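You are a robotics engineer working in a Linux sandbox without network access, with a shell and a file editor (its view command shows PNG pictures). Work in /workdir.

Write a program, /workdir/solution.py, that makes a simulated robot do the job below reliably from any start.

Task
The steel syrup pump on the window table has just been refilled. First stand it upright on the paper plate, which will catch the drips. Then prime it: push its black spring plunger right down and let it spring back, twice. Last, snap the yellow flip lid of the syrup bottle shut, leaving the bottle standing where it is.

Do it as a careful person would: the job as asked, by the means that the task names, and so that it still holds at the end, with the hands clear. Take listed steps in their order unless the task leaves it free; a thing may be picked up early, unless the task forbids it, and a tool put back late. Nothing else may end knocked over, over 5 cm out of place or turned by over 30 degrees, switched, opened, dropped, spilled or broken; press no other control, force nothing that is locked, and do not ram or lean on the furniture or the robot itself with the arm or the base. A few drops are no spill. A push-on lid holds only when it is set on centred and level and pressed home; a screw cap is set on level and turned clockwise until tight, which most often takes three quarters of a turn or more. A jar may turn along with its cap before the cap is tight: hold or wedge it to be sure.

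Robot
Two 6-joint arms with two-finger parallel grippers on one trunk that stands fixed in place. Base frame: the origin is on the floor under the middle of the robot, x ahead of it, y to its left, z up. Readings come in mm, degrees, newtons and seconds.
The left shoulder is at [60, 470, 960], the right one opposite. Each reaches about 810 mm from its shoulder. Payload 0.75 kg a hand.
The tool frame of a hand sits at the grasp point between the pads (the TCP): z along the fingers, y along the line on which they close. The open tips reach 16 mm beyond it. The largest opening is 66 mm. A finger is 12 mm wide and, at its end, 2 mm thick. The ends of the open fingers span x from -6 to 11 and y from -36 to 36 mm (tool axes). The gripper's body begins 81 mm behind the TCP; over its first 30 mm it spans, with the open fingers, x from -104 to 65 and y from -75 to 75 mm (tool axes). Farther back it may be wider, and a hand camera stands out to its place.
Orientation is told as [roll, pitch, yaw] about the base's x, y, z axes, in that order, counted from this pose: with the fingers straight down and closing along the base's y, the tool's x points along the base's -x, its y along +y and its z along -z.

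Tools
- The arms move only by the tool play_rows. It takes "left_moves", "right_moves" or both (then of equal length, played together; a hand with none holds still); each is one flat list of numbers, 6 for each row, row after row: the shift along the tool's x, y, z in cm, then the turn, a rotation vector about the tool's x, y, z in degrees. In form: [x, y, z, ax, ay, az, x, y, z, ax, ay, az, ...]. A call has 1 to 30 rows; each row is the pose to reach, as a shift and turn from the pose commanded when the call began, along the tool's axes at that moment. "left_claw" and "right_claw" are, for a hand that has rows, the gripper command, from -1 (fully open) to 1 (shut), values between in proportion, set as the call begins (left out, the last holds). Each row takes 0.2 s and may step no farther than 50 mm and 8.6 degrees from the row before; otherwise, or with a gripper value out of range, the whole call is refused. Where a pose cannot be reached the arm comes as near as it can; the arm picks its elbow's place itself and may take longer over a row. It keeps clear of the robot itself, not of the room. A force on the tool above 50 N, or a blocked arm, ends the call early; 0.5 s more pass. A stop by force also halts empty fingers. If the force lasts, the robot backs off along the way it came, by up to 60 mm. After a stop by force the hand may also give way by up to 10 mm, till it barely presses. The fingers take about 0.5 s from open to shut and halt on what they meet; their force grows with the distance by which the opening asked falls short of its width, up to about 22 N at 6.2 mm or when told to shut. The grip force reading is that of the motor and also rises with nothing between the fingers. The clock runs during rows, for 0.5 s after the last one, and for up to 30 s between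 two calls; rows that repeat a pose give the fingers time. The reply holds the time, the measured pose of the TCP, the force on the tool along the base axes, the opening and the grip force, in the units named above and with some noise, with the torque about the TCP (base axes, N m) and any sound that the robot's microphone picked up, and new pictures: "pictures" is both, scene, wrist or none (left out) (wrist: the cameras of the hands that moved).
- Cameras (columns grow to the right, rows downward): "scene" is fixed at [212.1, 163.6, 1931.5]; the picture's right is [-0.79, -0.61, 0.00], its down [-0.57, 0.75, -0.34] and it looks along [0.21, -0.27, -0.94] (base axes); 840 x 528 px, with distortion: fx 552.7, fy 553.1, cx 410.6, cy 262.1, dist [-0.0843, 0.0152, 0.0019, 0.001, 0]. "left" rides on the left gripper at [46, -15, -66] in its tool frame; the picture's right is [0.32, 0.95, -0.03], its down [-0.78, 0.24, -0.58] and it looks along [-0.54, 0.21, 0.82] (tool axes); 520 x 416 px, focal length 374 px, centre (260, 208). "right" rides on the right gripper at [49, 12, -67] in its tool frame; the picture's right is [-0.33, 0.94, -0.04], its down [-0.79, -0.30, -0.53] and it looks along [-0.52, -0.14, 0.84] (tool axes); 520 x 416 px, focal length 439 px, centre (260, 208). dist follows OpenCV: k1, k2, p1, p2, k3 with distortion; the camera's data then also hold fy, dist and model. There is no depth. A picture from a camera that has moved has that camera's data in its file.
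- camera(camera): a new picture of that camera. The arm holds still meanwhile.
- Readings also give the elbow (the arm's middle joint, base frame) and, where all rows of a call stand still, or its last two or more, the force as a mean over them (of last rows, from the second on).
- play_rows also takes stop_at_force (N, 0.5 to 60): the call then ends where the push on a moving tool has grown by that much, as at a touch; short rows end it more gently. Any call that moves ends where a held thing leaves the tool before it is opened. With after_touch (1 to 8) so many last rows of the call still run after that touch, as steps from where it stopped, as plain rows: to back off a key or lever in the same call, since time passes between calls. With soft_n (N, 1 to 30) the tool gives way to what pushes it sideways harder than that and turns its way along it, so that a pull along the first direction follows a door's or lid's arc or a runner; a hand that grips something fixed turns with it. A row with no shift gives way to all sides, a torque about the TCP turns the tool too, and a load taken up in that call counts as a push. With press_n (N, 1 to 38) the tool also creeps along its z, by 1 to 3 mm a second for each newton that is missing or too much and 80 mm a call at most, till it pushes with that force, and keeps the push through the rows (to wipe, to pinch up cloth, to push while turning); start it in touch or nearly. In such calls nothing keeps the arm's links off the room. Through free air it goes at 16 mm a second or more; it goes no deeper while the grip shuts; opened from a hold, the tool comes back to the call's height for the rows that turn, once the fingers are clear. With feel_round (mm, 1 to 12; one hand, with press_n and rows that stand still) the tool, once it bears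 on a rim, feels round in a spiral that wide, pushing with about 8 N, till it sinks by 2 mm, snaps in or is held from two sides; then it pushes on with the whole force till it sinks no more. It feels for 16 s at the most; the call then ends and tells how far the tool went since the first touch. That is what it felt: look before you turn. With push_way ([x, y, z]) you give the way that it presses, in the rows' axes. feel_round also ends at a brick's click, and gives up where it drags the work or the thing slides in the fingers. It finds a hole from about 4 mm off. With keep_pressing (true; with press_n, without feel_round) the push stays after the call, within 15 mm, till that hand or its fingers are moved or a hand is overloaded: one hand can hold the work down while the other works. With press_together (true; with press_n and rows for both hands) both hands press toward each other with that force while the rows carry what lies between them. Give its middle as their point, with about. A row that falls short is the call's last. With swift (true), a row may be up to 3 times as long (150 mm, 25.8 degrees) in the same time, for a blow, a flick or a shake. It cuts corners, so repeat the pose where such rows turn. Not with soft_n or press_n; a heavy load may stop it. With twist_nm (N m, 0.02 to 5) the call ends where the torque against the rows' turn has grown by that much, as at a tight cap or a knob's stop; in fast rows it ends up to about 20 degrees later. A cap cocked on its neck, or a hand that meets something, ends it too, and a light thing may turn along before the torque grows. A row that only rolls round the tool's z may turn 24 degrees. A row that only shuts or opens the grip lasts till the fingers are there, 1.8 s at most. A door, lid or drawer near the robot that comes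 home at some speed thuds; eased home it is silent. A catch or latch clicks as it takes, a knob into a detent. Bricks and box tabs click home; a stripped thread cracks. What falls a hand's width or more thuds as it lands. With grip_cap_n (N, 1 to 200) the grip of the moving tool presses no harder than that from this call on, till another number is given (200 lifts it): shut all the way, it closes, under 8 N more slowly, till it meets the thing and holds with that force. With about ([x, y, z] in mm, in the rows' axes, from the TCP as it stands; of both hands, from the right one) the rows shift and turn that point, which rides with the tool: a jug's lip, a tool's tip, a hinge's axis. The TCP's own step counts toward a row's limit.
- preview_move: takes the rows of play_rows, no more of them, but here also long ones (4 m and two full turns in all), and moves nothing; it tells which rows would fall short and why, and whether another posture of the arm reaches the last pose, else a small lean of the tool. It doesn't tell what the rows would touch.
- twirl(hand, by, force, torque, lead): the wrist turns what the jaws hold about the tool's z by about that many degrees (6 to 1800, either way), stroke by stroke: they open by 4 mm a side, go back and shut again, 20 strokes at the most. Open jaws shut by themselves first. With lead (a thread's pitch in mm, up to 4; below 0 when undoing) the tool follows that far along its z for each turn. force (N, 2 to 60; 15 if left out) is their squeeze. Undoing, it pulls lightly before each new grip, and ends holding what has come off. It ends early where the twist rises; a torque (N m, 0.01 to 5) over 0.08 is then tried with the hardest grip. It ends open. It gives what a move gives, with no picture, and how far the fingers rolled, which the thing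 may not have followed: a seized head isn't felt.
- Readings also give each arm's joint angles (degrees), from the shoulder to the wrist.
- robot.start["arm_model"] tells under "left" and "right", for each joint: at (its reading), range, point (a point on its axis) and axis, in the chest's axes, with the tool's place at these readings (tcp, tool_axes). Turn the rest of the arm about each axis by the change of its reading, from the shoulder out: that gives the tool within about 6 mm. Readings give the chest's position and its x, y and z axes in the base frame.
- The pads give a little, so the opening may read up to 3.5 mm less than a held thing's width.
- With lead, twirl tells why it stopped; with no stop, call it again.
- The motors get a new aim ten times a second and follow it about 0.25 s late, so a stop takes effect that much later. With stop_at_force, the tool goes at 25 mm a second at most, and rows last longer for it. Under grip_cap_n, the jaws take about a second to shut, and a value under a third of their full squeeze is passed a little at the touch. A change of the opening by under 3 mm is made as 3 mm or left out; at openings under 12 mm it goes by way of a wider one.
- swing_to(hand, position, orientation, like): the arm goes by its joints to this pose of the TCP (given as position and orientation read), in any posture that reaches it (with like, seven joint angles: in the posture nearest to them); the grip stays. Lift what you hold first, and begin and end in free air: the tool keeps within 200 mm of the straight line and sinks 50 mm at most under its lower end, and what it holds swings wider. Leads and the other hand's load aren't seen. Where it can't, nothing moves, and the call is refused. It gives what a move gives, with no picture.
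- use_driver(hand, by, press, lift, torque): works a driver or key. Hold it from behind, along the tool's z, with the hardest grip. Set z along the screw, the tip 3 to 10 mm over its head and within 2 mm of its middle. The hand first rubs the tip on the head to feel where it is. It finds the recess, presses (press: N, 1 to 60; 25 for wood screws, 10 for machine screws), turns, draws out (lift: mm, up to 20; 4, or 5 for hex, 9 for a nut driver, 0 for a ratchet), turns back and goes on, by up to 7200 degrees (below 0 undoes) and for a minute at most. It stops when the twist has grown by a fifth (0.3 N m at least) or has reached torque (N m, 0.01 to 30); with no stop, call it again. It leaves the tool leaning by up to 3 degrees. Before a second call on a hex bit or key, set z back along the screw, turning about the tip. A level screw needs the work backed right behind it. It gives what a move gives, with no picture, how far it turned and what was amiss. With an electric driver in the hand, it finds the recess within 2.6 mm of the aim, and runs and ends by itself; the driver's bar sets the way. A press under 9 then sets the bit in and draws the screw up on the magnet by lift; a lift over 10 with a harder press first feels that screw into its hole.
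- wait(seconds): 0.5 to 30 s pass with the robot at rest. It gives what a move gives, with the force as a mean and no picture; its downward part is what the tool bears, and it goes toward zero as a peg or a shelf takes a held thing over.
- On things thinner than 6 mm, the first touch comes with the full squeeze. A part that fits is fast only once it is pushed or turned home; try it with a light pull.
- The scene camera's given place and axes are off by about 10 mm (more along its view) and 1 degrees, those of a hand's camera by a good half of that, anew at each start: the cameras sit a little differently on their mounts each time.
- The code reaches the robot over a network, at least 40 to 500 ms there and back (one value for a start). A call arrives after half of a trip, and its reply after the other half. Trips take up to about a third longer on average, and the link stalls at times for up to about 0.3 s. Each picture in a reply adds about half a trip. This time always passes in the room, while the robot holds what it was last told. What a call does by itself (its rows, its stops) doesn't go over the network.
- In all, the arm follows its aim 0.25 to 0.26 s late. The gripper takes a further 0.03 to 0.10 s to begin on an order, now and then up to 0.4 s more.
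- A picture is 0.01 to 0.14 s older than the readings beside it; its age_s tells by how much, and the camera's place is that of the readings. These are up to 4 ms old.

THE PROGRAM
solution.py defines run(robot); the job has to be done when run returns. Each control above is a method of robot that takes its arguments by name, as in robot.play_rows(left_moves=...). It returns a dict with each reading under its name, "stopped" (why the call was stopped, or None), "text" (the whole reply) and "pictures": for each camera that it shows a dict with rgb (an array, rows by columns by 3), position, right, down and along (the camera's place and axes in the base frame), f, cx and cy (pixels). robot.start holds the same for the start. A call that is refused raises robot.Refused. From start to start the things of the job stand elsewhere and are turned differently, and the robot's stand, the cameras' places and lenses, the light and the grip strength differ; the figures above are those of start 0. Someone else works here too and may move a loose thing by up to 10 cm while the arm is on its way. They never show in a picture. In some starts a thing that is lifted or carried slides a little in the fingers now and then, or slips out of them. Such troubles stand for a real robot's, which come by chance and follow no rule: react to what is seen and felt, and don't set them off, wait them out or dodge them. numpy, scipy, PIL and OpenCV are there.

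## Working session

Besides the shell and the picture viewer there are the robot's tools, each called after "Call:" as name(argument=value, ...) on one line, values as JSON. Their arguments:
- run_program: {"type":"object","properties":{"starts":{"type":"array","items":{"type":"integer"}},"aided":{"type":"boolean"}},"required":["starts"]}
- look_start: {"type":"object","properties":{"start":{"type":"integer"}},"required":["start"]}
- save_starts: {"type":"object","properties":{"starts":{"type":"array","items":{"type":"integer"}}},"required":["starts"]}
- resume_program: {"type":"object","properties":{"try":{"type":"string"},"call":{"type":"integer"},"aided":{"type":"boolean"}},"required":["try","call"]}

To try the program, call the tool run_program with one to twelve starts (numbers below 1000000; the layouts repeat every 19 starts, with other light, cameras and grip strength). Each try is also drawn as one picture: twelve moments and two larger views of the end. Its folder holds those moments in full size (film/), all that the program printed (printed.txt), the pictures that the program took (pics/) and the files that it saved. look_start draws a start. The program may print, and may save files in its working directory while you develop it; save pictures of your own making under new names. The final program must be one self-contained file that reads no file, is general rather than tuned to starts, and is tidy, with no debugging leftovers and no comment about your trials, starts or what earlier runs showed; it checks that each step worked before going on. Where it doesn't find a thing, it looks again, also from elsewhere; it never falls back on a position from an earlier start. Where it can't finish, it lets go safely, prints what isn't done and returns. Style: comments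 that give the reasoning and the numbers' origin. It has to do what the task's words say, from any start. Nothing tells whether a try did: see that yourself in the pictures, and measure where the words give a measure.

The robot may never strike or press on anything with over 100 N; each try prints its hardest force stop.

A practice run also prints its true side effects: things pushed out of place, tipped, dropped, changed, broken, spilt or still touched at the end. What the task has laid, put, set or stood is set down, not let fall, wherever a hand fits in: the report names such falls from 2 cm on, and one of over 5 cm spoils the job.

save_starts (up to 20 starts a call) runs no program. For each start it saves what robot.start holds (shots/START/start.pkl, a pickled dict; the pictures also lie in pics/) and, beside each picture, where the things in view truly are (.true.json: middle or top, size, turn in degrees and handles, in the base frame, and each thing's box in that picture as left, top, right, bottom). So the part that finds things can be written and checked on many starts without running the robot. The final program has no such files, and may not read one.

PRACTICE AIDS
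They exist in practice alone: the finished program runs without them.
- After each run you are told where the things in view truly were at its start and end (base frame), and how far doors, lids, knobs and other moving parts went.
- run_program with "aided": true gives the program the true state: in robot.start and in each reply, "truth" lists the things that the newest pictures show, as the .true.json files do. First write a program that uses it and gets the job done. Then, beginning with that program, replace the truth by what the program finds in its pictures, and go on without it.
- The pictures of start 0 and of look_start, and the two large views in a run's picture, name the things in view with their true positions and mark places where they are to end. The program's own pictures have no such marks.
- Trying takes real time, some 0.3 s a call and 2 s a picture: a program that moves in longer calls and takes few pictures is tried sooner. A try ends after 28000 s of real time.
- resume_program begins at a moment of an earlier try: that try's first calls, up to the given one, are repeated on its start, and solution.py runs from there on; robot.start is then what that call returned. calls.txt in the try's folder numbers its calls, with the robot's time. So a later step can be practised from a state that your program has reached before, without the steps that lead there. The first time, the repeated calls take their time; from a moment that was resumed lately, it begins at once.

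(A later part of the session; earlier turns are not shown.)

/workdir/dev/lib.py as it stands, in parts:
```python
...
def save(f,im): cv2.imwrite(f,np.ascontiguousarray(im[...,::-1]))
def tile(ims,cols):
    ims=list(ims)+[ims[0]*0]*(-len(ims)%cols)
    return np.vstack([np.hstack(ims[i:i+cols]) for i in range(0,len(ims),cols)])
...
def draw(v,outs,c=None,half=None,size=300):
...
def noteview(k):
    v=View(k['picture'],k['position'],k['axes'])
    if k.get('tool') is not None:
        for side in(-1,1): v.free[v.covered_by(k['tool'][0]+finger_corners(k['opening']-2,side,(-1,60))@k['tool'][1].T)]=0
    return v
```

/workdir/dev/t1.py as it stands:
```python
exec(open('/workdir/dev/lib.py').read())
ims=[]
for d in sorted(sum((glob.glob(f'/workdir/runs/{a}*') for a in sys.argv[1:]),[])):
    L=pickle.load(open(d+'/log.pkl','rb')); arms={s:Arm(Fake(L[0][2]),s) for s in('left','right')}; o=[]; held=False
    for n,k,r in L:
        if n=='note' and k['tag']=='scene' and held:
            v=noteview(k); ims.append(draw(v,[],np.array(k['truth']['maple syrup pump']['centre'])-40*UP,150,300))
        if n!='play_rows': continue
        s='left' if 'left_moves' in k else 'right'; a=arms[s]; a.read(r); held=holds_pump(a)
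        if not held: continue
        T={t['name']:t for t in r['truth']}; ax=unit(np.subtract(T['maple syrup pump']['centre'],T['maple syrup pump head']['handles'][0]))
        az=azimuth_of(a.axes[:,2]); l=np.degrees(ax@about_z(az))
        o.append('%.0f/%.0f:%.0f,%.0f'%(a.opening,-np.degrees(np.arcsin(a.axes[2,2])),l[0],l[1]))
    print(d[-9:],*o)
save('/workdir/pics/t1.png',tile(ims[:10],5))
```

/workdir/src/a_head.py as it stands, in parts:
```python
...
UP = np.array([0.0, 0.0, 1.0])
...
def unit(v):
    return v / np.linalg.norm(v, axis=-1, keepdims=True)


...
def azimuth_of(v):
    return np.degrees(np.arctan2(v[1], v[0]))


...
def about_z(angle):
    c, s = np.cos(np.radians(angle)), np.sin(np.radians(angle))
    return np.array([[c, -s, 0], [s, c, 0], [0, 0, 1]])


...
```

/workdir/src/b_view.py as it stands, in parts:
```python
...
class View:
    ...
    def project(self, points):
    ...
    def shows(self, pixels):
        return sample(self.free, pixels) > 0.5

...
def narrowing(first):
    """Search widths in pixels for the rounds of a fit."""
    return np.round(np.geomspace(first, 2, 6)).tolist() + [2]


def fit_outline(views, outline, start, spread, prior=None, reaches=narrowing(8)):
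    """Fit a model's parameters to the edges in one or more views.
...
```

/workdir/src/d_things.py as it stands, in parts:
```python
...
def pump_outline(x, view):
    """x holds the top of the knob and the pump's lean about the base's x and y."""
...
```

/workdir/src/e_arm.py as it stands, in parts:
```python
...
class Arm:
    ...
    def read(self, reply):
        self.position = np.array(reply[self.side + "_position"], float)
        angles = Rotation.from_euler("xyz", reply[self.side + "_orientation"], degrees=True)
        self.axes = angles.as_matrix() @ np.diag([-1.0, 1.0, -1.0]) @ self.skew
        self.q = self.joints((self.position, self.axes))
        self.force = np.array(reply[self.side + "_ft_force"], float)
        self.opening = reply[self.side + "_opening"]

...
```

```bash
cd /workdir && grep skew runs/019_start9/dbg.txt; python dev/sum.py 019 020
```

```text
27.0 skew right [1.8 4.0 -0.0] [0.9 -0.4 4.3]
33.5 skew right [-1.13 -0.15 -1.0] [-0.2 -1.4 3.8]
101.8 skew left [-6.3 5.3 -0.0] [-4.9 2.2 -6.3]
108.1 skew left [-2.6 2.0 -0.7] [-7.3 3.3 -8.4]
187.4 skew left [-4.7 -3.2 2.4] [-2.1 7.0 -5.6]
019_start9 carry r h30-41 tilt2 F42 e3.1 err [3 4] arm [10  0] out75 seen27/74 | l620 13.0@12/28 e3.6 d0.7 13.0@18/30 e3.5 d-0.2 | l-90 (4 0.88) | l-90 (128 0.89) (130 0.89) (26 0.88) F10 tilt0 d-9 (5 0.68) q0.66
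020_start3 carry r h31-36 tilt5 F37 e3.8 err [-7 -8] arm [-12  -1] out77 seen23/77 | l587 13.0@25/42 e5.3 d-0.8 13.0@26/31 e3.7 d-1.3 | l-90 (128 0.85) (134 0.77) (28 0.88) F8 tilt0 d-5 (-6 0.73) q0.71
020_start4 carry r h30-41 tilt4 F41 e3.2 err [-6  2] arm [9 2] out71 seen29/71 | l581 13.0@28/43 e7.2 d-1.1 13.0@30/46 e5.8 d-1.3 | l-100 (136 0.91) (137 0.87) (35 0.93) F36 tilt4 d-9 (-6 0.69) q0.76
020_start5 carry rll h10-52 tilt12 F30 e2.7 err [-3 -2] arm [-12  -2] out75 seen26/76 | l622 13.0@32/37 e6.5 d-0.0 13.0@33/50 e6.0 d-0.5 | r90 (119 0.86) (120 0.86) (19 0.88) F7 tilt0 d0 (-9 0.64) q0.72
      53.3    MOVED paper plate [549.0 -13.0 777.0] [547.0 -4.0 777.0] -71.0 -70.0
      55.4    MOVED paper plate [547.0 -4.0 777.0] [541.0 26.0 784.0] -70.0 -70.0
      57.4    MOVED paper plate [541.0 26.0 784.0] [532.0 56.0 782.0] -70.0 -70.0
      59.4    MOVED paper plate [532.0 56.0 782.0] [540.0 53.0 795.0] -70.0 -76.0
      65.6    MOVED paper plate [542.0 55.0 785.0] [541.0 52.0 777.0] -77.0 -77.0
020_start6 carry rrr h31-54 tilt2 F34 e4.4 err [ 7 -1] arm [9 0] out84 seen15/85 | r688 13.0@29/41 e6.7 d-1.4 13.0@34/44 e6.8 d-1.1 | l-90 (126 0.88) (128 0.80) (33 0.86) F9 tilt0 d-9 (-7 0.70) q0.67
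020_start7 carry rl h30-49 tilt6 F41 e3.1 err [ 3 -2] arm [-8  0] out80 seen25/75 | r659 13.0@28/40 e6.5 d-1.1 13.0@31/36 e5.8 d-1.6 | l-90 (127 0.96) (130 0.93) (28 0.89) F17 tilt1 d-4 (-7 0.70) q0.70
020_start10 carry r h30-41 tilt3 F24 e3.3 err [ 2 -3] arm [ 9 -1] out75 seen28/76 | r546 13.0@26/30 e3.8 d-1.9 13.0@27/44 e4.8 d-2.8 | r90 (6 0.96) | r90 (1 0.78) (-1 0.74) F7 tilt0 d-18 (110 0.91) | r80 (110 0.90) (110 0.93) (35 0.84) F29 tilt3 d-15 (-6 0.66) q0.74
      216.1 TROUBLE the lid has not clicked
020_start11 carry r h30-43 tilt2 F32 e2.2 err [ 7 13] arm [9 1] out89 seen16/87 | r681 13.0@15/28 e3.7 d-0.9 13.0@14/32 e3.7 d-1.3 | l-90 (95 0.81) | l-90 (112 0.87) | l-90 (99 0.86) | l-90 (112 0.81) (112 0.75) (22 0.88) F9 tilt0 d-4 (-8 0.65) q0.71
      195.8 TROUBLE the bottle is not where it was seen
020_start12 carry r h30-37 tilt7 F23 e2.0 err [7 5] arm [-11  -2] out85 seen15/85 | r602 13.0@17/36 e3.7 d0.4 13.0@10/21 e2.9 d0.8 | r70 (136 0.87) (137 0.86) (16 0.80) F16 tilt0 d-1 (0 0.61) q0.61
020_start13 carry r h36-45 tilt2 F33 e2.3 err [15  7] arm [9 0] out86 seen21/83 | r684 13.0@37/39 e6.5 d-0.6 13.0@31/40 e6.6 d-1.8 | r70 (117 0.91) (117 0.91) (22 0.82) F11 tilt4 d-12 (1 0.88) q0.74
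      213.4    MOVED cane syrup bottle [493.0 -62.0 850.0] [485.0 -62.0 849.0] -96.0 -96.0
020_start14 carry r h31-40 tilt3 F39 e3.0 err [5 6] arm [9 1] out83 seen14/86 | l595 13.0@22/39 e6.0 d0.0 13.0@32/43 e5.6 d0.1 | l-100 (143 0.85) | l-100 (142 0.83) (142 0.73) (0 0.92) F35 tilt2 d-2 (-8 0.70) q0.71
```

```bash
cd /workdir && sed -n '/ entry /,/ backed /p' runs/020_start5/dbg.txt | head -21 | grep -v MOVED | sed -E 's/ p \[[^ ]* [^ ]* / z /; s/ e \[[^]]*\]//' | cut -c1-110; python dev/t1.py 020_start5 020_start6 020_start7| cut -c1-900; for s in 6 7; do grep -E 'on plate|carried' runs/020_start$s/dbg.txt | head -7 | cut -c1-100; done
```

```text
40.5 entry z 955.5] F [3 0 6] 66.0 | -0.0 [23.7 30.2 45.5] 0.0 0
42.9 at z 957.8] F [-12 -5 3] 66.0 | -0.0 [0.0 1.7 43.2] 0.0 0
44.5 shut z 957.0] F [-13 -4 4] 31.3 | -0.0 [0.0 1.2 44.0] 0.0 0
47.1 bear z 994.4] F [-4 -2 -15] 31.6 | -0.0 [-3.8 -1.2 24.6] 11.0 10
49.3 bear z 1003.9] F [-18 -8 -11] 31.6 | -0.0 [-4.0 -1.4 24.1] 20.0 11
51.3 bear z 994.9] F [-18 -8 -11] 31.3 | -0.0 [-4.1 -2.1 25.1] 13.0 9
53.3 bear z 997.9] F [-18 -10 -12] 31.3 | -0.0 [-3.7 -1.9 25.1] 16.0 9
55.4 bear z 996.0] F [-17 -13 -11] 31.3 | -0.0 [-4.1 -1.8 25.0] 18.0 8
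57.4 bear z 996.9] F [-18 -15 -11] 31.3 | -0.0 [-3.5 -1.3 26.1] 18.0 8
59.4 bear z 995.5] F [-18 -15 -12] 31.3 | -0.0 [-3.1 -1.7 25.5] 28.0 7
61.5 bear z 995.7] F [-17 -17 -11] 31.3 | -0.0 [-2.8 -1.4 25.3] 27.0 7
61.5 carried [-22.9 -2.3 214.0] [9.0 9.3 -38.4] 55.1 [39.8 30.0 97.2 156.1 35.6 16.7]
61.5 hanging 0
61.5 plate [536.0 58.1 784.5] 0.77 0.81
63.7 bear z 995.6] F [-19 -14 -10] 31.3 | -0.0 [-4.2 -2.1 24.4] 17.0 9
65.6 bear z 995.0] F [-20 -15 -12] 31.3 | -0.0 [-4.5 -4.0 24.0] 12.0 9
20_start5 31/12:0,0 32/-0:7,-7 32/-1:8,-8 31/1:7,-7 31/1:6,-7 31/2:5,-6 31/3:4,-7 31/4:3,-7 31/4:3,-7 31/2:5,-7 31/1:6,-7 31/-1:8,-6 31/-3:9,-7 31/-2:9,-6 31/-3:8,-5 31/-3:8,-6 31/-3:8,-5 31/15:-0,0 30/2:2,-0 30/1:2,0 30/0:2,0 27/2:-0,-1 27/3:-1,-1 27/3:-0,-1 32/15:0,0 32/3:2,1 32/-0:5,2 32/2:2,0 32/3:1,-1 32/3:1,-1
20_start6 32/13:0,0 27/0:-1,0 26/-2:-0,-0 26/-3:-0,-1 26/-1:-2,-1 26/-1:-2,-1 26/-1:-2,-0 26/-1:-2,-1 26/-1:-2,-0 26/1:-4,0 26/0:-3,-0 26/0:-2,0 32/12:0,0 27/0:-0,-0 27/-2:-0,-0 26/-3:-0,-2 26/-1:-3,-0 26/-0:-3,0 26/0:-3,1 32/12:-0,0 27/-0:0,0 27/-2:-0,-1 26/-2:-1,-1 26/-2:-1,-1 26/0:-3,0 26/1:-3,1 26/1:-3,1
20_start7 32/16:0,0 32/5:6,1 32/4:6,1 32/6:4,0 32/8:3,0 32/9:1,-0 32/11:-1,-0 32/12:-1,-1 32/13:-3,-1 32/15:-5,-1 32/16:-5,-1 32/18:-5,-2 32/18:-5,-1 32/18:-5,-2 30/13:0,0 30/-0:4,1 30/-1:5,0 30/-2:4,1 30/-0:2,-0 30/1:1,-1 30/1:1,-0
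28.8 on plate 215.85 116.8
75.1 carried [-9.9 -20.8 214.0] [-6.1 -7.4 -46.4] 53.61 [35.8 39.6 78.9 146.6 34.7 32.3]
101.0 on plate 11.98 88.05
137.1 carried [-7.3 -21.8 214.0] [-1.7 -10.2 -58.2] 63.51 [32.4 40.8 74.1 128.0 41.7 48.4]
162.8 on plate 10.09 93.17
197.8 carried [-6.0 -22.2 214.0] [-3.8 -8.1 -48.0] 63.73 [31.8 41.5 73.6 125.6 41.2 50.4]
222.8 on plate 15.14 84.89
22.9 on plate 222.2 321.78
66.3 carried [-8.0 21.6 214.0] [10.4 6.0 -38.4] 25.03 [44.3 28.4 92.0 -127.6 21.9 -40.8]
89.0 on plate 36.38 90.77
117.7 carried [-6.4 22.1 214.0] [1.9 -7.3 -45.0] -73.56 [-34.9 51.2 57.1 -112.3 44.2 -60.3]
140.2 on plate 24.9 75.34
223.9 on plate 24.9 75.32
293.5 on plate 24.91 75.32
```

```bash
cd /workdir && cat > dev/v9.py <<'E'
# hand views with the pump held
exec(open('/workdir/dev/lib.py').read())
ims=[]
for d in sorted(sum((glob.glob(f'/workdir/runs/{a}*') for a in sys.argv[1:]),[])):
    L=pickle.load(open(d+'/log.pkl','rb'))
    for k in [k for n,k,o in L if n=='note' and k['tag']=='hand' and 20<k['opening']<42][:1]:
        v=noteview(k); p,ax=k['tool']; T=k['truth']; top=np.array(T['maple syrup pump head']['handles'][0]); u=unit(top-T['maple syrup pump']['centre']); lean=np.degrees(np.cross(UP,u))[:2]
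        fits=[]
        for dz in(28,34,40,46):
          for dx in(-8,-3,2):
            for t in(-4,3,10):
                x0=np.r_[p+dz*UP+dx*ax[:,2],t*ax[:2,1]]
                fits.append(fit_outline([v],pump_outline,x0,[8,8,8,6,6],None,narrowing(24)))
        x,q=max(fits,key=lambda f:f[1]); R=about_z(azimuth_of(ax[:,2]))
        print(d[-8:],k['opening'],'top',(x[:3]-p)@R,'true',(top-p)@R,'lean',x[3:]@R[:2,:2],'true',lean@R[:2,:2],'q %.2f'%q,sum(f[1]>q-.05 for f in fits))
        P,_,seen=pump_outline(x,v); ims.append(draw(v,[P[seen&v.shows(v.project(P))]],size=360))
save('/workdir/pics/v9.png',tile(ims[-8:],4))
E
python dev/v9.py 019 020
```

```text
9_start9 26.3 top [ 0.82 -0.01 31.47] true [ 1.76  6.56 26.1 ] lean [0.29 1.55] true [0.21 2.13] q 0.57 4
_start10 26.4 top [-1.28  0.05 31.99] true [  2.64 -17.6   33.2 ] lean [ 0.07 -0.63] true [0.06 1.54] q 0.80 8
_start11 26.6 top [-1.61  0.78 32.18] true [-3.86  0.92 29.1 ] lean [-1.03  1.44] true [0.29 1.79] q 0.55 5
_start12 31.4 top [-5.21  0.31 40.59] true [-6.62 16.24 35.3 ] lean [ 0.16 -4.05] true [ 0.27 -7.01] q 0.78 9
_start13 26.6 top [-2.94 -0.03 32.38] true [ -7.48 -14.1   29.4 ] lean [-0.23 -3.1 ] true [ 0.94 -0.23] q 0.47 3
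_start14 26.6 top [-1.39  0.62 32.05] true [ -5.85 -11.25  36.6 ] lean [-0.87  1.12] true [0.95 1.92] q 0.59 3
0_start3 31.5 top [-4.99  0.43 40.59] true [-2.72 -9.23 47.8 ] lean [-0.15 -3.01] true [-1.12 -4.39] q 0.41 6
0_start4 26.2 top [ 0.87  0.98 30.92] true [  1.86 -11.96  37.8 ] lean [-0.97  6.66] true [1.46 3.2 ] q 0.67 6
0_start5 31.3 top [-6.8   0.86 24.65] true [-2.75  1.5  25.3 ] lean [1.41 1.51] true [-6.69 -3.1 ] q 0.34 3
0_start6 26.5 top [-0.67  0.45 31.48] true [-2.2 -4.6 31. ] lean [-0.3   1.25] true [-0.33  1.88] q 0.57 7
0_start7 31.8 top [ 1.9   2.1  39.29] true [ 3.98 21.54 44.2 ] lean [-2.3   3.84] true [-1.29  5.34] q 0.53 3
```

View /workdir/pics/v9.png

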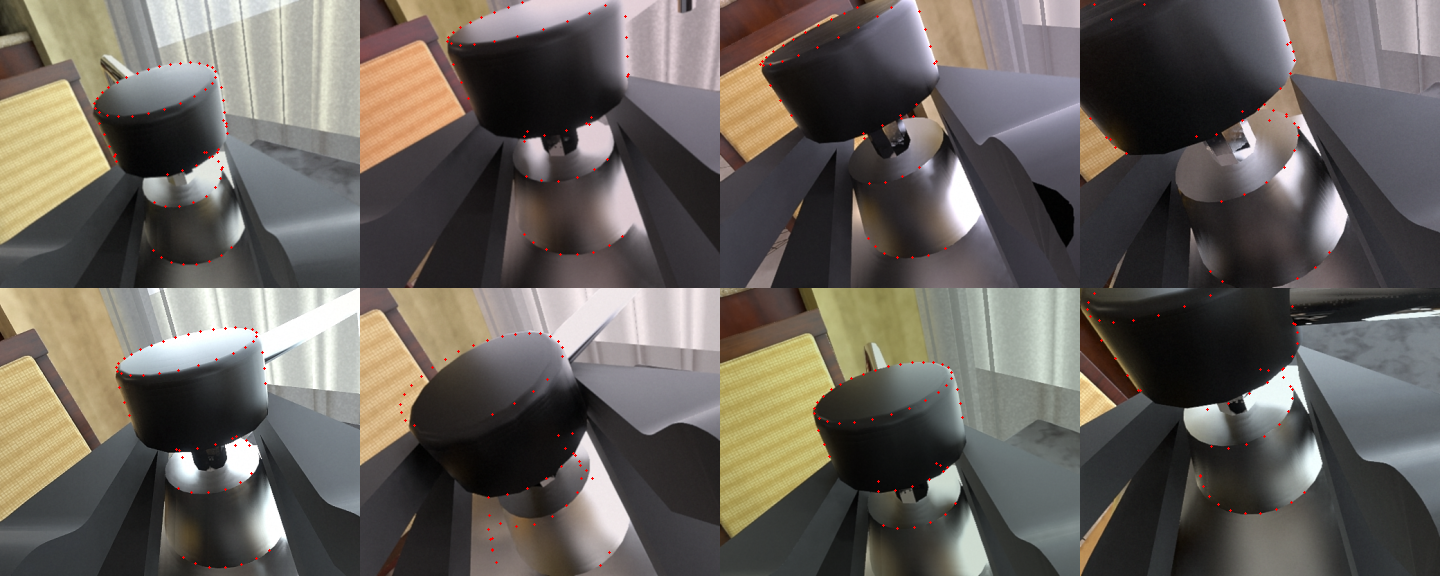

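```bash
cd /workdir && ls && wc -l src/*.py dev/*.py && cat src/a_head.py src/b_view.py
```

```text
dev
pics
runs
shots
solution.py
src
start0
   100 src/a_head.py
   148 src/b_view.py
    44 src/c_fingers.py
   208 src/d_things.py
   226 src/e_arm.py
   144 src/f_table.py
   202 src/g_job.py
   174 src/h_press.py
    33 src/i_run.py
    43 dev/dbg.py
    23 dev/e1.py
    37 dev/e2.py
    67 dev/e3.py
    33 dev/e4.py
    17 dev/e5.py
    25 dev/e6.py
    23 dev/e7.py
    28 dev/e8.py
    26 dev/ecommon.py
    23 dev/f1.py
    50 dev/f2.py
    19 dev/k1.py
    18 dev/k2.py
    19 dev/k3.py
    32 dev/lib.py
    13 dev/mont.py
   136 dev/old_arm.py
    27 dev/p1.py
    19 dev/p2.py
    23 dev/rect.py
    31 dev/sum.py
    15 dev/t1.py
    17 dev/t2.py
    14 dev/v0.py
    25 dev/v1.py
    18 dev/v2.py
    19 dev/v3.py
    33 dev/v4.py
     9 dev/v5.py
    20 dev/v6.py
    19 dev/v7.py
     6 dev/v8.py
    17 dev/v9.py
    75 dev/xlib.py
  2298 total
"""Stand the syrup pump on the plate, prime it twice, and snap the bottle's lid shut.

The arms' readings and the cameras' mounts are each off by up to a centimetre, which
is more than the pump's neck or the lid forgive.  So the scene camera only says roughly
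where things are; each hand camera is first lined up with its own fingers, and then
measures a thing from close by, in the posture in which the hand will touch it.

Units: mm, degrees, newtons; base frame unless said otherwise.
"""
import contextlib
import itertools
from collections import namedtuple

import cv2
import numpy as np
from scipy.spatial.transform import Rotation

UP = np.array([0.0, 0.0, 1.0])

# The pump's outline, fitted to close pictures: (radius, height from the top of the knob).
PUMP_HEIGHT, PUMP_RADIUS = 234.0, 55.0
KNOB_TOP, KNOB_FOOT = (17.2, -0.7), (18.0, -18.3)
NECK_TOP, NECK_FOOT = (14.2, -34.4), (19.9, -56.7)
SHOULDER, BODY_TOP = (52.5, -64.4), (PUMP_RADIUS, -69.0)
PUMP_PROFILE = [KNOB_TOP, KNOB_FOOT, (4.5, -18.4), (4.5, -34.3), NECK_TOP, NECK_FOOT, SHOULDER, BODY_TOP]
SPOUT_LENGTH, SPOUT_DEPTH = 100.0, 10.0
STROKE = 13.0                # the plunger's travel, a little less than its bare stem

# A 9-inch paper plate.
PLATE_RADIUS, PLATE_HEIGHT, PLATE_FLOOR = 117.5, 20.0, 7.0

# A bottle of middle size; real ones are up to a tenth larger or smaller all over.
BOTTLE_HEIGHT, BOTTLE_RADIUS = 162.0, 35.0
CAP_RADIUS, CAP_HEIGHT, LID_THICKNESS = 18.5, 15.0, 9.0
HINGE = np.array([CAP_RADIUS, 0.0, 1.0])      # from the middle of the cap's top

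# A dining table; the real height is taken from the pictures.
USUAL_TABLE = 770.0


class Trouble(Exception):
    """A step has gone wrong; the text says how."""


class Stopped(Trouble):
    """The robot has ended a move early."""


# ---------------------------------------------------------------- geometry

def unit(v):
    return v / np.linalg.norm(v, axis=-1, keepdims=True)


def heading(azimuth):
    """Level unit vector(s) for azimuth(s) in degrees."""
    a = np.radians(azimuth)
    return np.stack([np.cos(a), np.sin(a), np.zeros_like(a)], axis=-1)


def azimuth_of(v):
    return np.degrees(np.arctan2(v[1], v[0]))


def wrapped(angle):
    return (angle + 180) % 360 - 180


def at_height(point, height):
    return np.r_[point[:2], height]


def level_distance(a, b):
    return np.linalg.norm((a - b)[..., :2], axis=-1)


def turn(rotation_vector):
    return Rotation.from_rotvec(rotation_vector, degrees=True).as_matrix()


def turn_vector(matrix):
    return Rotation.from_matrix(matrix).as_rotvec(degrees=True)


def about_y(angle):
    c, s = np.cos(np.radians(angle)), np.sin(np.radians(angle))
    return np.array([[c, 0, s], [0, 1, 0], [-s, 0, c]])


def about_z(angle):
    c, s = np.cos(np.radians(angle)), np.sin(np.radians(angle))
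    return np.array([[c, -s, 0], [s, c, 0], [0, 0, 1]])


def grid(*spans):
    """All points of a lattice, given as (half width, step) for each axis."""
    ticks = [np.arange(-half, half + step / 2, step) for half, step in spans]
    return np.stack(np.meshgrid(*ticks, indexing="ij"), axis=-1).reshape(-1, len(spans))


# ---------------------------------------------------------------- pictures

def sample(image, pixels):
    """Bilinear lookup at pixels of any leading shape; 0 outside the picture."""
    flat = pixels.reshape(-1, 2).astype(np.float32)
    count = len(flat)
    flat = np.pad(flat, ((0, 1024 - count % 1024), (0, 0))).reshape(-1, 1024, 2)  # remap wants 2-D
    values = cv2.remap(image, flat, None, cv2.INTER_LINEAR)
    return values.reshape(-1, *image.shape[2:])[:count].reshape(pixels.shape[:-1] + image.shape[2:])


def edge_field(image):
    """Edge direction as (cos, sin) of the doubled angle, whatever the edge's contrast."""
    gy, gx = np.gradient(image, axis=(0, 1))
    strength = (gx * gx + gy * gy).sum(axis=2)
    floor = 6 * np.percentile(strength, 35) + 5e-5           # the camera's grain
    field = np.dstack([(gx * gx - gy * gy).sum(axis=2), (2 * gx * gy).sum(axis=2)])
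    return field / (strength + floor)[..., None]


class View:
    """A picture with its camera; the columns of axes are right, down and along."""

    def __init__(self, picture, position=None, axes=None):
        self.picture = picture
        self.position = np.array(picture["position"] if position is None else position, float)
        if axes is None:
            axes = np.column_stack([picture[key] for key in ("right", "down", "along")])
        self.axes = axes
        self.rgb = cv2.GaussianBlur(np.asarray(picture["rgb"], np.float32) / 255, (0, 0), 0.8)
        # The root lifts the edges among dark things (fingers, knob, table).
        self.tone = np.sqrt(self.rgb + 0.02)
        self.grey = self.tone.min(axis=2)
        self.free = np.pad(np.ones(np.subtract(self.grey.shape, 8), np.float32), 4)
        self.edges = {}

    def project(self, points):
        p = self.picture
        local = (points - self.position) @ self.axes
        depth = np.maximum(local[..., 2], 1.0)
        x, y = local[..., 0] / depth, local[..., 1] / depth
        if p.get("dist") is not None:
            k1, k2, p1, p2, k3 = p["dist"]
            r2 = np.minimum(x * x + y * y, 1.5)      # the polynomial folds back far outside
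            gain = 1 + r2 * (k1 + r2 * (k2 + r2 * k3))
            x, y = (x * gain + 2 * p1 * x * y + p2 * (r2 + 2 * x * x),
                    y * gain + 2 * p2 * x * y + p1 * (r2 + 2 * y * y))
        return np.stack([p["cx"] - 0.5 + p["f"] * x,
                         p["cy"] - 0.5 + p.get("fy", p["f"]) * y], axis=-1)

    def shows(self, pixels):
        return sample(self.free, pixels) > 0.5

    def covered_by(self, corners):
        """The pixels that a convex body covers."""
        hull = cv2.convexHull(np.round(self.project(corners) * 8).astype(np.int32))
        return cv2.fillConvexPoly(np.zeros(self.grey.shape, np.uint8), hull, 1, shift=3) > 0

    def values(self, image, points, shifts):
        """The image's values at the points, one row for each shift of them."""
        return sample(image, self.project(points + shifts[:, None]))

    def middle(self, height):
        """Where the camera's axis meets that height."""
        return self.position + self.axes[:, 2] * (height - self.position[2]) / self.axes[2, 2]

    def pixel_size(self, point):
        """Millimetres per pixel at that point."""
        return (point - self.position) @ self.axes[:, 2] / self.picture["f"]

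    def normals(self, points, tangents):
        along = unit(self.project(points + 0.1 * tangents) - self.project(points) + 1e-9)
        return np.stack([-along[..., 1], along[..., 0]], axis=-1)

    def agreement(self, points, tangents, shifts, blur):
        """For each shift of an outline, how well the picture's edges run along it."""
        nx, ny = self.normals(points + shifts.mean(axis=0), tangents).T
        if blur not in self.edges:
            self.edges[blur] = cv2.GaussianBlur(edge_field(self.tone), (0, 0), blur)
        field = self.values(self.edges[blur], points, shifts)
        return (field[..., 0] * (nx * nx - ny * ny) + field[..., 1] * 2 * nx * ny).mean(axis=1)

    def nearest_edges(self, points, tangents, reach):
        """Across an outline, the best edge within reach pixels: places, normals, weights."""
        pixels, normals = self.project(points), self.normals(points, tangents)
        steps = np.arange(-reach - 1, reach + 1.1, 0.5)
        line = pixels[:, None] + steps[:, None] * normals[:, None]
        side = normals[:, None, ::-1] * [1, -1]
        profile = sum(sample(self.tone, line + k * side) for k in (-1.5, 0, 1.5)) / 3
        slope = np.linalg.norm(profile[:, 2:] - profile[:, :-2], axis=2)
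        before, here, after = slope[:, :-2], slope[:, 1:-1], slope[:, 2:]
        steps = steps[2:-2]
        merit = np.where((here >= before) & (here > after), here / (here + 0.03), 0)
        best = np.argmax(merit * np.exp(-0.5 * (steps / reach) ** 2), axis=1)
        pick = np.arange(len(points)), best
        vertex = (before - after)[pick] / np.minimum((before - 2 * here + after)[pick], -1e-9)
        offsets = steps[best] + 0.25 * np.clip(vertex, -1, 1)
        inside = self.shows(line[:, 0]) & self.shows(line[:, -1])
        weights = np.clip(3 * merit[pick] - 0.6, 0, 1) * inside   # grain alone stays under 0.2
        return pixels + offsets[:, None] * normals, normals, weights


def narrowing(first):
    """Search widths in pixels for the rounds of a fit."""
    return np.round(np.geomspace(first, 2, 6)).tolist() + [2]


def fit_outline(views, outline, start, spread, prior=None, reaches=narrowing(8)):
    """Fit a model's parameters to the edges in one or more views.

    outline(parameters, view) gives points, their tangents and whether each can be seen.
    spread is how far each parameter is expected to lie from its prior.  Returns the
    parameters and the share of the visible outline that lies on an edge.
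    """
    x = np.array(start, float)
    prior = x.copy() if prior is None else np.array(prior, float)
    spread = np.array(spread, float)
    for reach in reaches:
        rows, gaps, weights, visible = [], [], [], []
        for view in views:
            points, tangents, seen = outline(x, view)
            edges, normals, weight = view.nearest_edges(points, tangents, reach)
            pixels = view.project(points)
            nudged = [view.project(outline(x + step, view)[0]) for step in np.diag(spread * 1e-3)]
            rows.append(((np.array(nudged) - pixels) * normals).sum(axis=2).T * 1e3)
            gaps.append(((edges - pixels) * normals).sum(axis=1))
            weights.append(weight * seen)
            visible.append(seen & view.shows(pixels))
        rows, gaps, weights, visible = map(np.concatenate, (rows, gaps, weights, visible))
        step = np.zeros(len(x))
        for _ in range(4):
            # Stray edges are weighted down; the 1/4 says that neighbours err together.
            w = weights / (1 + ((gaps - rows @ step) / (reach / 3)) ** 2) / 4
            step = np.linalg.solve((rows.T * w) @ rows + np.eye(len(x)),
                                   (rows.T * w) @ gaps + (prior - x) / spread)
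        x += step * spread
    on_edge = (np.abs(gaps - rows @ step) < 1.5) * weights
    return x, on_edge.sum() / max(visible.sum(), len(visible) / 4)


def segments(ends, count):
    """Points and tangents along straight edges, given as pairs of end points."""
    ends = np.array(ends, float)
    start, span = ends[:, :1], ends[:, 1:] - ends[:, :1]
    points = start + span * ((np.arange(count) + 0.5) / count)[:, None]
    return points.reshape(-1, 3), np.repeat(unit(span[:, 0]), count, axis=0)
```

```bash
cd /workdir && cat src/c_fingers.py src/d_things.py
```

```text
# ---------------------------------------------------------------- the fingers

# A finger is a hollow wedge.  Its edges were fitted to hand-camera pictures (tool axes):
# the end runs from x = -0.9 to 9.2 at z = 16.1, and the slopes are per mm back from it.
TIP_LOW, TIP_HIGH, TIP_Z, TIP_THICKNESS = -0.9, 9.2, 16.1, 1.3
SLOPE_LOW, SLOPE_HIGH, SLOPE_INNER, SLOPE_OUTER = -0.345, 0.203, 0.091, 0.437
HOLLOW_X, HOLLOW_BACK = 3.05, 18.3


def finger_edges(opening):
    """The fingers' edges that the hand's camera sees, in tool axes."""
    high = np.array([TIP_HIGH, opening / 2, TIP_Z])
    low = np.array([TIP_LOW, opening / 2, TIP_Z])
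    outer = high + [0, TIP_THICKNESS, 0]
    hollow = np.array([HOLLOW_X, opening / 2 + SLOPE_INNER * HOLLOW_BACK, TIP_Z - HOLLOW_BACK])
    rising, falling = np.array([[SLOPE_HIGH, SLOPE_INNER, -1], [SLOPE_LOW, SLOPE_INNER, -1]])
    one = np.array([(high, low), (high, high + 36 * rising), (low, low + 36 * falling),
                    (outer, outer + 36 * np.array([SLOPE_HIGH, SLOPE_OUTER, -1])),
                    (hollow, hollow + 26 * rising), (hollow, hollow + 26 * falling)])
    return segments(np.concatenate([one, one * [1, -1, 1]]), 12)


def finger_corners(opening, side, backs):
    """The corners of one finger's cross sections, at these distances back from its end."""
    return np.array([(x, side * (opening / 2 + y), TIP_Z - back) for back in backs
                     for x in (TIP_LOW + SLOPE_LOW * back, TIP_HIGH + SLOPE_HIGH * back)
                     for y in (0, TIP_THICKNESS + SLOPE_OUTER * back)])


def fit_mount(view, opening):
    """Where a hand's camera truly sits, from its fingers; view is given in tool axes."""
    points, tangents = finger_edges(opening)
    # Four times the stated error of the mount, which is largest along the view.
    shifts = grid((13, 1), (13, 1), (26, 2)) @ view.axes.T
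    shift = shifts[view.agreement(points[::3], tangents[::3], shifts, 2.0).argmax()]

    def outline(x, _):
        moved = (points + x[:3] - view.position) @ turn(x[3:]).T + view.position
        return moved, tangents, np.ones(len(points), bool)

    x, quality = fit_outline([view], outline, np.r_[shift, 0, 0, 0], [5] * 3 + [0.5] * 3, np.zeros(6))
    return view.position - x[:3], turn(x[3:]).T @ view.axes, quality


# ---------------------------------------------------------------- finding the things

# The top of the knob, the spout's azimuth, and the turn off upright.
Pump = namedtuple("Pump", "top spout lean")
# The middle of the cap's top, the scale, the hinge's azimuth from there, and the lid's angle.
Bottle = namedtuple("Bottle", "cap size hinge angle")


def ring(radius, height, count):
    """Points and tangents of a level circle round the origin."""
    azimuths = np.arange(count) * 360 / count
    return radius * heading(azimuths) + height * UP, heading(azimuths + 90)


def flanks(upper, lower, eye, count):
    """The two straight outlines of a cone between (radius, height) ends, as seen from eye."""
    slope = (upper[0] - lower[0]) / (upper[1] - lower[1])
    width = (upper[0] + slope * (eye[2] - upper[1])) / max(np.hypot(eye[0], eye[1]), 1)
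    half = np.degrees(np.arccos(np.clip(width, -1, 1)))
    return segments([[radius * heading(azimuth_of(eye) + side) + height * UP
                      for radius, height in (upper, lower)] for side in (-half, half)], count)


def joined(parts):
    return tuple(np.concatenate(column) for column in zip(*parts))


def rays(points, eye):
    """Samples of the first 10 cm from each point toward the eye, to see what hides it."""
    return points[:, None] + np.geomspace(2, 100, 22)[:, None] * unit(eye - points)[:, None]


def best_places(shifts, scores, apart, count=3):
    """The best few shifts that lie apart from each other."""
    for _ in range(count):
        best = shifts[scores.argmax()]
        yield best
        scores = np.where(np.linalg.norm(shifts - best, axis=1) < apart, -np.inf, scores)


def search_lattice(view, near, reach, doubt):
    """Shifts to try, and the blur in pixels that bridges the gaps between them."""
    size = view.pixel_size(near)
    step = max(1.5 * size, reach / 80, 3.0)
    heights = (0, 1) if size > 1 else (2 * doubt, doubt)     # from afar, height hardly shows
    return grid((reach, step), (reach, step), heights), float(np.clip(step / size / 2, 1, 6))


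def find_plate(view, near, reach, doubt):
    """The middle of the plate's rim, within reach of near; doubt is that of its height."""
    points, tangents = ring(PLATE_RADIUS, 0, 96)
    shifts = grid((reach, 8), (reach, 8), (0, 1))
    inner, middle, outer = (view.values(view.grey, near + points[::4] * scale, shifts)
                            for scale in (0.7, 0.92, 1.08))
    scores = np.clip(np.minimum(inner, middle) - outer, 0, 0.15).mean(axis=1) / 0.15
    centre, quality = fit_outline([view], lambda x, _: (x + points, tangents, True),
                                  near + shifts[scores.argmax()], [30, 30, doubt])
    dbg("plate", centre, quality, scores.max())
    # A third of the rim is enough: the arm and the pump may hide the rest.
    return centre if min(quality, scores.max()) > 0.35 else None


def pump_outline(x, view):
    """x holds the top of the knob and the pump's lean about the base's x and y."""
    axes = turn([x[3], x[4], 0])
    eye = (view.position - x[:3]) @ axes
    points, tangents = joined([
        ring(*SHOULDER, 48), ring(*BODY_TOP, 48), ring(*KNOB_TOP, 28), ring(*KNOB_FOOT, 28),
        ring(*NECK_TOP, 20), ring(*NECK_FOOT, 28), flanks((KNOB_FOOT[0], -3), KNOB_FOOT, eye, 4),
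        flanks(NECK_TOP, NECK_FOOT, eye, 5), flanks(BODY_TOP, (BODY_TOP[0], -150), eye, 6)])
    path = rays(points, eye)
    radii, heights = np.transpose(PUMP_PROFILE)
    seen = (level_distance(path, 0) > np.interp(-path[..., 2], -heights, radii, left=0) - 1).all(axis=1)
    # The rounded shoulder shows an edge only where its surface turns away from the eye.
    sight = eye - points[:48]
    outward, upward = (sight * unit(points[:48] * [1, 1, 0])).sum(axis=1), sight[:, 2]
    bevel = 2 * outward + upward > 0
    seen[:96] &= np.r_[~bevel, bevel & (outward < 0.1 * upward)]
    return x[:3] + points @ axes.T, tangents @ axes.T, seen


def find_pump(view, near, reach, doubt, spout=None):
    """The pump, by its outline and by its black knob over a bright shoulder."""
    points, tangents, seen = pump_outline(np.r_[near, 0, 0], view)
    shifts, blur = search_lattice(view, near, reach, doubt)
    knob = view.values(view.grey, near + ring(10, -8, 6)[0], shifts).max(axis=1)
    shoulder = np.percentile(view.values(view.grey, near + ring(42, -62, 12)[0], shifts), 60, axis=1)
    contrast = np.clip(shoulder - knob, 0, 0.25)
    shifts, contrast = shifts[contrast > 0.08], contrast[contrast > 0.08]
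    if not len(shifts):
        return None
    scores = contrast + view.agreement(points[seen][::2], tangents[seen][::2], shifts, blur)

    def fit(start):
        return fit_outline([view], pump_outline, start, [30, 30, doubt, 4, 4],
                           np.r_[start[:2], near[2], 0, 0], narrowing(3 * blur))

    fits = [fit(np.r_[near + shift, 0, 0]) for shift in best_places(shifts, scores, 6, 6)]
    x, quality = max(fits + [fit(x) for x, _ in fits], key=lambda result: result[1])
    dbg("pump", x, quality, scores.max())
    if quality < 0.57:
        return None
    if spout is None:
        sides = segments([[(25, y, -SPOUT_DEPTH), (SPOUT_LENGTH - 8, y, -SPOUT_DEPTH)] for y in (-3, 3)], 12)
        spout = max(range(-180, 180, 4), key=lambda azimuth: view.agreement(
            *(part @ about_z(azimuth).T for part in sides), x[None, :3], blur))
    return Pump(x[:3], spout, np.r_[x[3:], 0])


def bottle_outline(x, view):
    """x holds the bottle's foot, its scale, the hinge's azimuth, the lid's angle and the lean.

    One picture cannot tell size from distance, but the foot has to be on the table.
    """
    axes = turn([x[6], x[7], 0]) @ about_z(x[4])
    top = x[:3] + x[3] * BOTTLE_HEIGHT * UP
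    eye = (view.position - top) @ axes / x[3]
    swing = about_y(x[5])
    cap = joined([ring(CAP_RADIUS, 0, 32), ring(CAP_RADIUS, -CAP_HEIGHT, 20),
                  flanks((CAP_RADIUS, -1), (CAP_RADIUS, 1 - CAP_HEIGHT), eye, 3)])
    lid = joined([ring(CAP_RADIUS, 1, 28), ring(CAP_RADIUS - 0.5, LID_THICKNESS, 28)])
    points, tangents = joined([cap, (HINGE + (lid[0] - HINGE) @ swing.T, lid[1] @ swing.T)])

    def in_disc(path, low, high):
        return (level_distance(path, 0) < CAP_RADIUS - 0.7) & (path[..., 2] > low) & (path[..., 2] < high)

    path = rays(points, eye)
    inside = in_disc(path, -CAP_HEIGHT, 0) | in_disc(HINGE + (path - HINGE) @ swing, 1, LID_THICKNESS)
    return top + x[3] * points @ axes.T, tangents @ axes.T, ~inside.any(axis=1)


def yellowness(view):
    """How yellow each pixel is, and whether that is strong enough for the bottle."""
    red, green, blue = np.moveaxis(view.rgb, 2, 0)
    yellow = np.minimum(red, green) - blue
    return yellow, (yellow > 0.27 * view.rgb.max(axis=2) + 0.02).astype(np.float32)


def track_bottle(view, last, reach, doubt):
    """From close by, a bottle that was seen before; its lid may stand at any angle."""
    foot = last.cap - last.size * BOTTLE_HEIGHT * UP
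    shifts, blur = search_lattice(view, last.cap, reach, doubt)
    collar = last.cap + ring(0.6 * CAP_RADIUS, -5, 8)[0]
    shifts = shifts[view.values(yellowness(view)[0], collar, shifts).min(axis=1) > 0.1]
    if not len(shifts):
        return None
    starts = []
    for turned, angle in itertools.product((-12, 0, 12), range(0, 151, 10)):
        lid = [last.size, last.hinge + turned, angle, 0, 0]
        points, tangents, seen = bottle_outline(np.r_[foot, lid], view)
        scores = view.agreement(points[seen], tangents[seen], shifts, blur)
        starts.append((scores.max(), np.r_[foot + shifts[scores.argmax()], lid]))
    starts.sort(key=lambda start: -start[0])
    x, quality = max((fit_outline([view], bottle_outline, start, [30, 30, doubt, doubt / 200, 12, 12, 2, 2],
                                  np.r_[start[:2], foot[2], last.size, last.hinge, start[5:]], narrowing(3 * blur))
                      for _, start in starts[:6]), key=lambda fit: fit[1])
    dbg("track", x, x[3], quality, starts[0][0])
    return Bottle(x[:3] + x[3] * BOTTLE_HEIGHT * UP, *x[3:6]) if quality > (0.5 if x[5] < 15 else 0.7) else None


def find_bottle(view, foot, reach, doubt, hinge=None):
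    """The bottle, by its bright yellow cap, and the way that its lid stands.

    A lid that is down hides where its hinge is, so it is looked for only with hinge given.
    """
    near = foot + BOTTLE_HEIGHT * UP
    points, tangents = ring(CAP_RADIUS, 0, 24)
    middle = near + 0.6 * points[::3]
    shifts, blur = search_lattice(view, near, reach, doubt)
    yellow, strong = yellowness(view)
    shifts = shifts[view.values(strong, middle, shifts).mean(axis=1) > 0.8]
    # A chair's seat may be as yellow, but it is far larger.
    shifts = shifts[view.values(strong, near + 4 * points, shifts).mean(axis=1) < 0.5]
    if not len(shifts):
        return None
    scores = (view.values(yellow, middle, shifts).mean(axis=1)
              + view.agreement(near + points, tangents, shifts, blur))
    # The lid has the cap's hue; the amber body lies about 0.15 further toward red.
    red, green, blue = np.moveaxis(view.rgb, 2, 0)
    hue = (green - blue) / np.maximum(red - blue, 0.02)
    hue -= np.median(view.values(hue, middle, shifts[[scores.argmax()]]))
    capness = np.where(strong, np.clip(2.2 + 25 * hue, -1, 1), -1) * view.free

    def merit(x):
        """The model should cover what has the cap's hue, with its outline along edges.

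        Lid and cap have the same size; the cap is the brighter of the two.
        """
        outline, along, seen = bottle_outline(x, view)
        covered = view.covered_by(outline[:-56]) | view.covered_by(outline[-56:])
        area = capness[covered].sum() * view.pixel_size(near) ** 2 / (np.pi * CAP_RADIUS ** 2)
        return (0.5 * area + view.agreement(outline[seen], along[seen], np.zeros((1, 3)), blur)[0]
                + 2 * view.values(yellow, middle - near, outline[None, :32].mean(axis=1)).mean())

    lids = list(itertools.product(range(-180, 180, 12), (100, 118, 134, 148)))
    if hinge is not None:
        lids += [(hinge, angle) for angle in (3, 20, 40, 60, 80)]
    starts = sorted((np.r_[foot + shift, 1, lid, 0, 0] for shift in best_places(shifts, scores, 10)
                     for lid in lids), key=merit, reverse=True)
    x, quality = max((fit_outline([view], bottle_outline, start, [30, 30, doubt, 0.05, 12, 12, 2, 2],
                                  np.r_[start[:2], foot[2], start[3:]], narrowing(3 * blur))
                      for start in starts[:6]), key=lambda fit: merit(fit[0]))
    dbg("bottle", x, quality, merit(x))
    if quality < 0.5 or merit(x) < 1:
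        return None
    return Bottle(x[:3] + x[3] * BOTTLE_HEIGHT * UP, *x[3:6])
```

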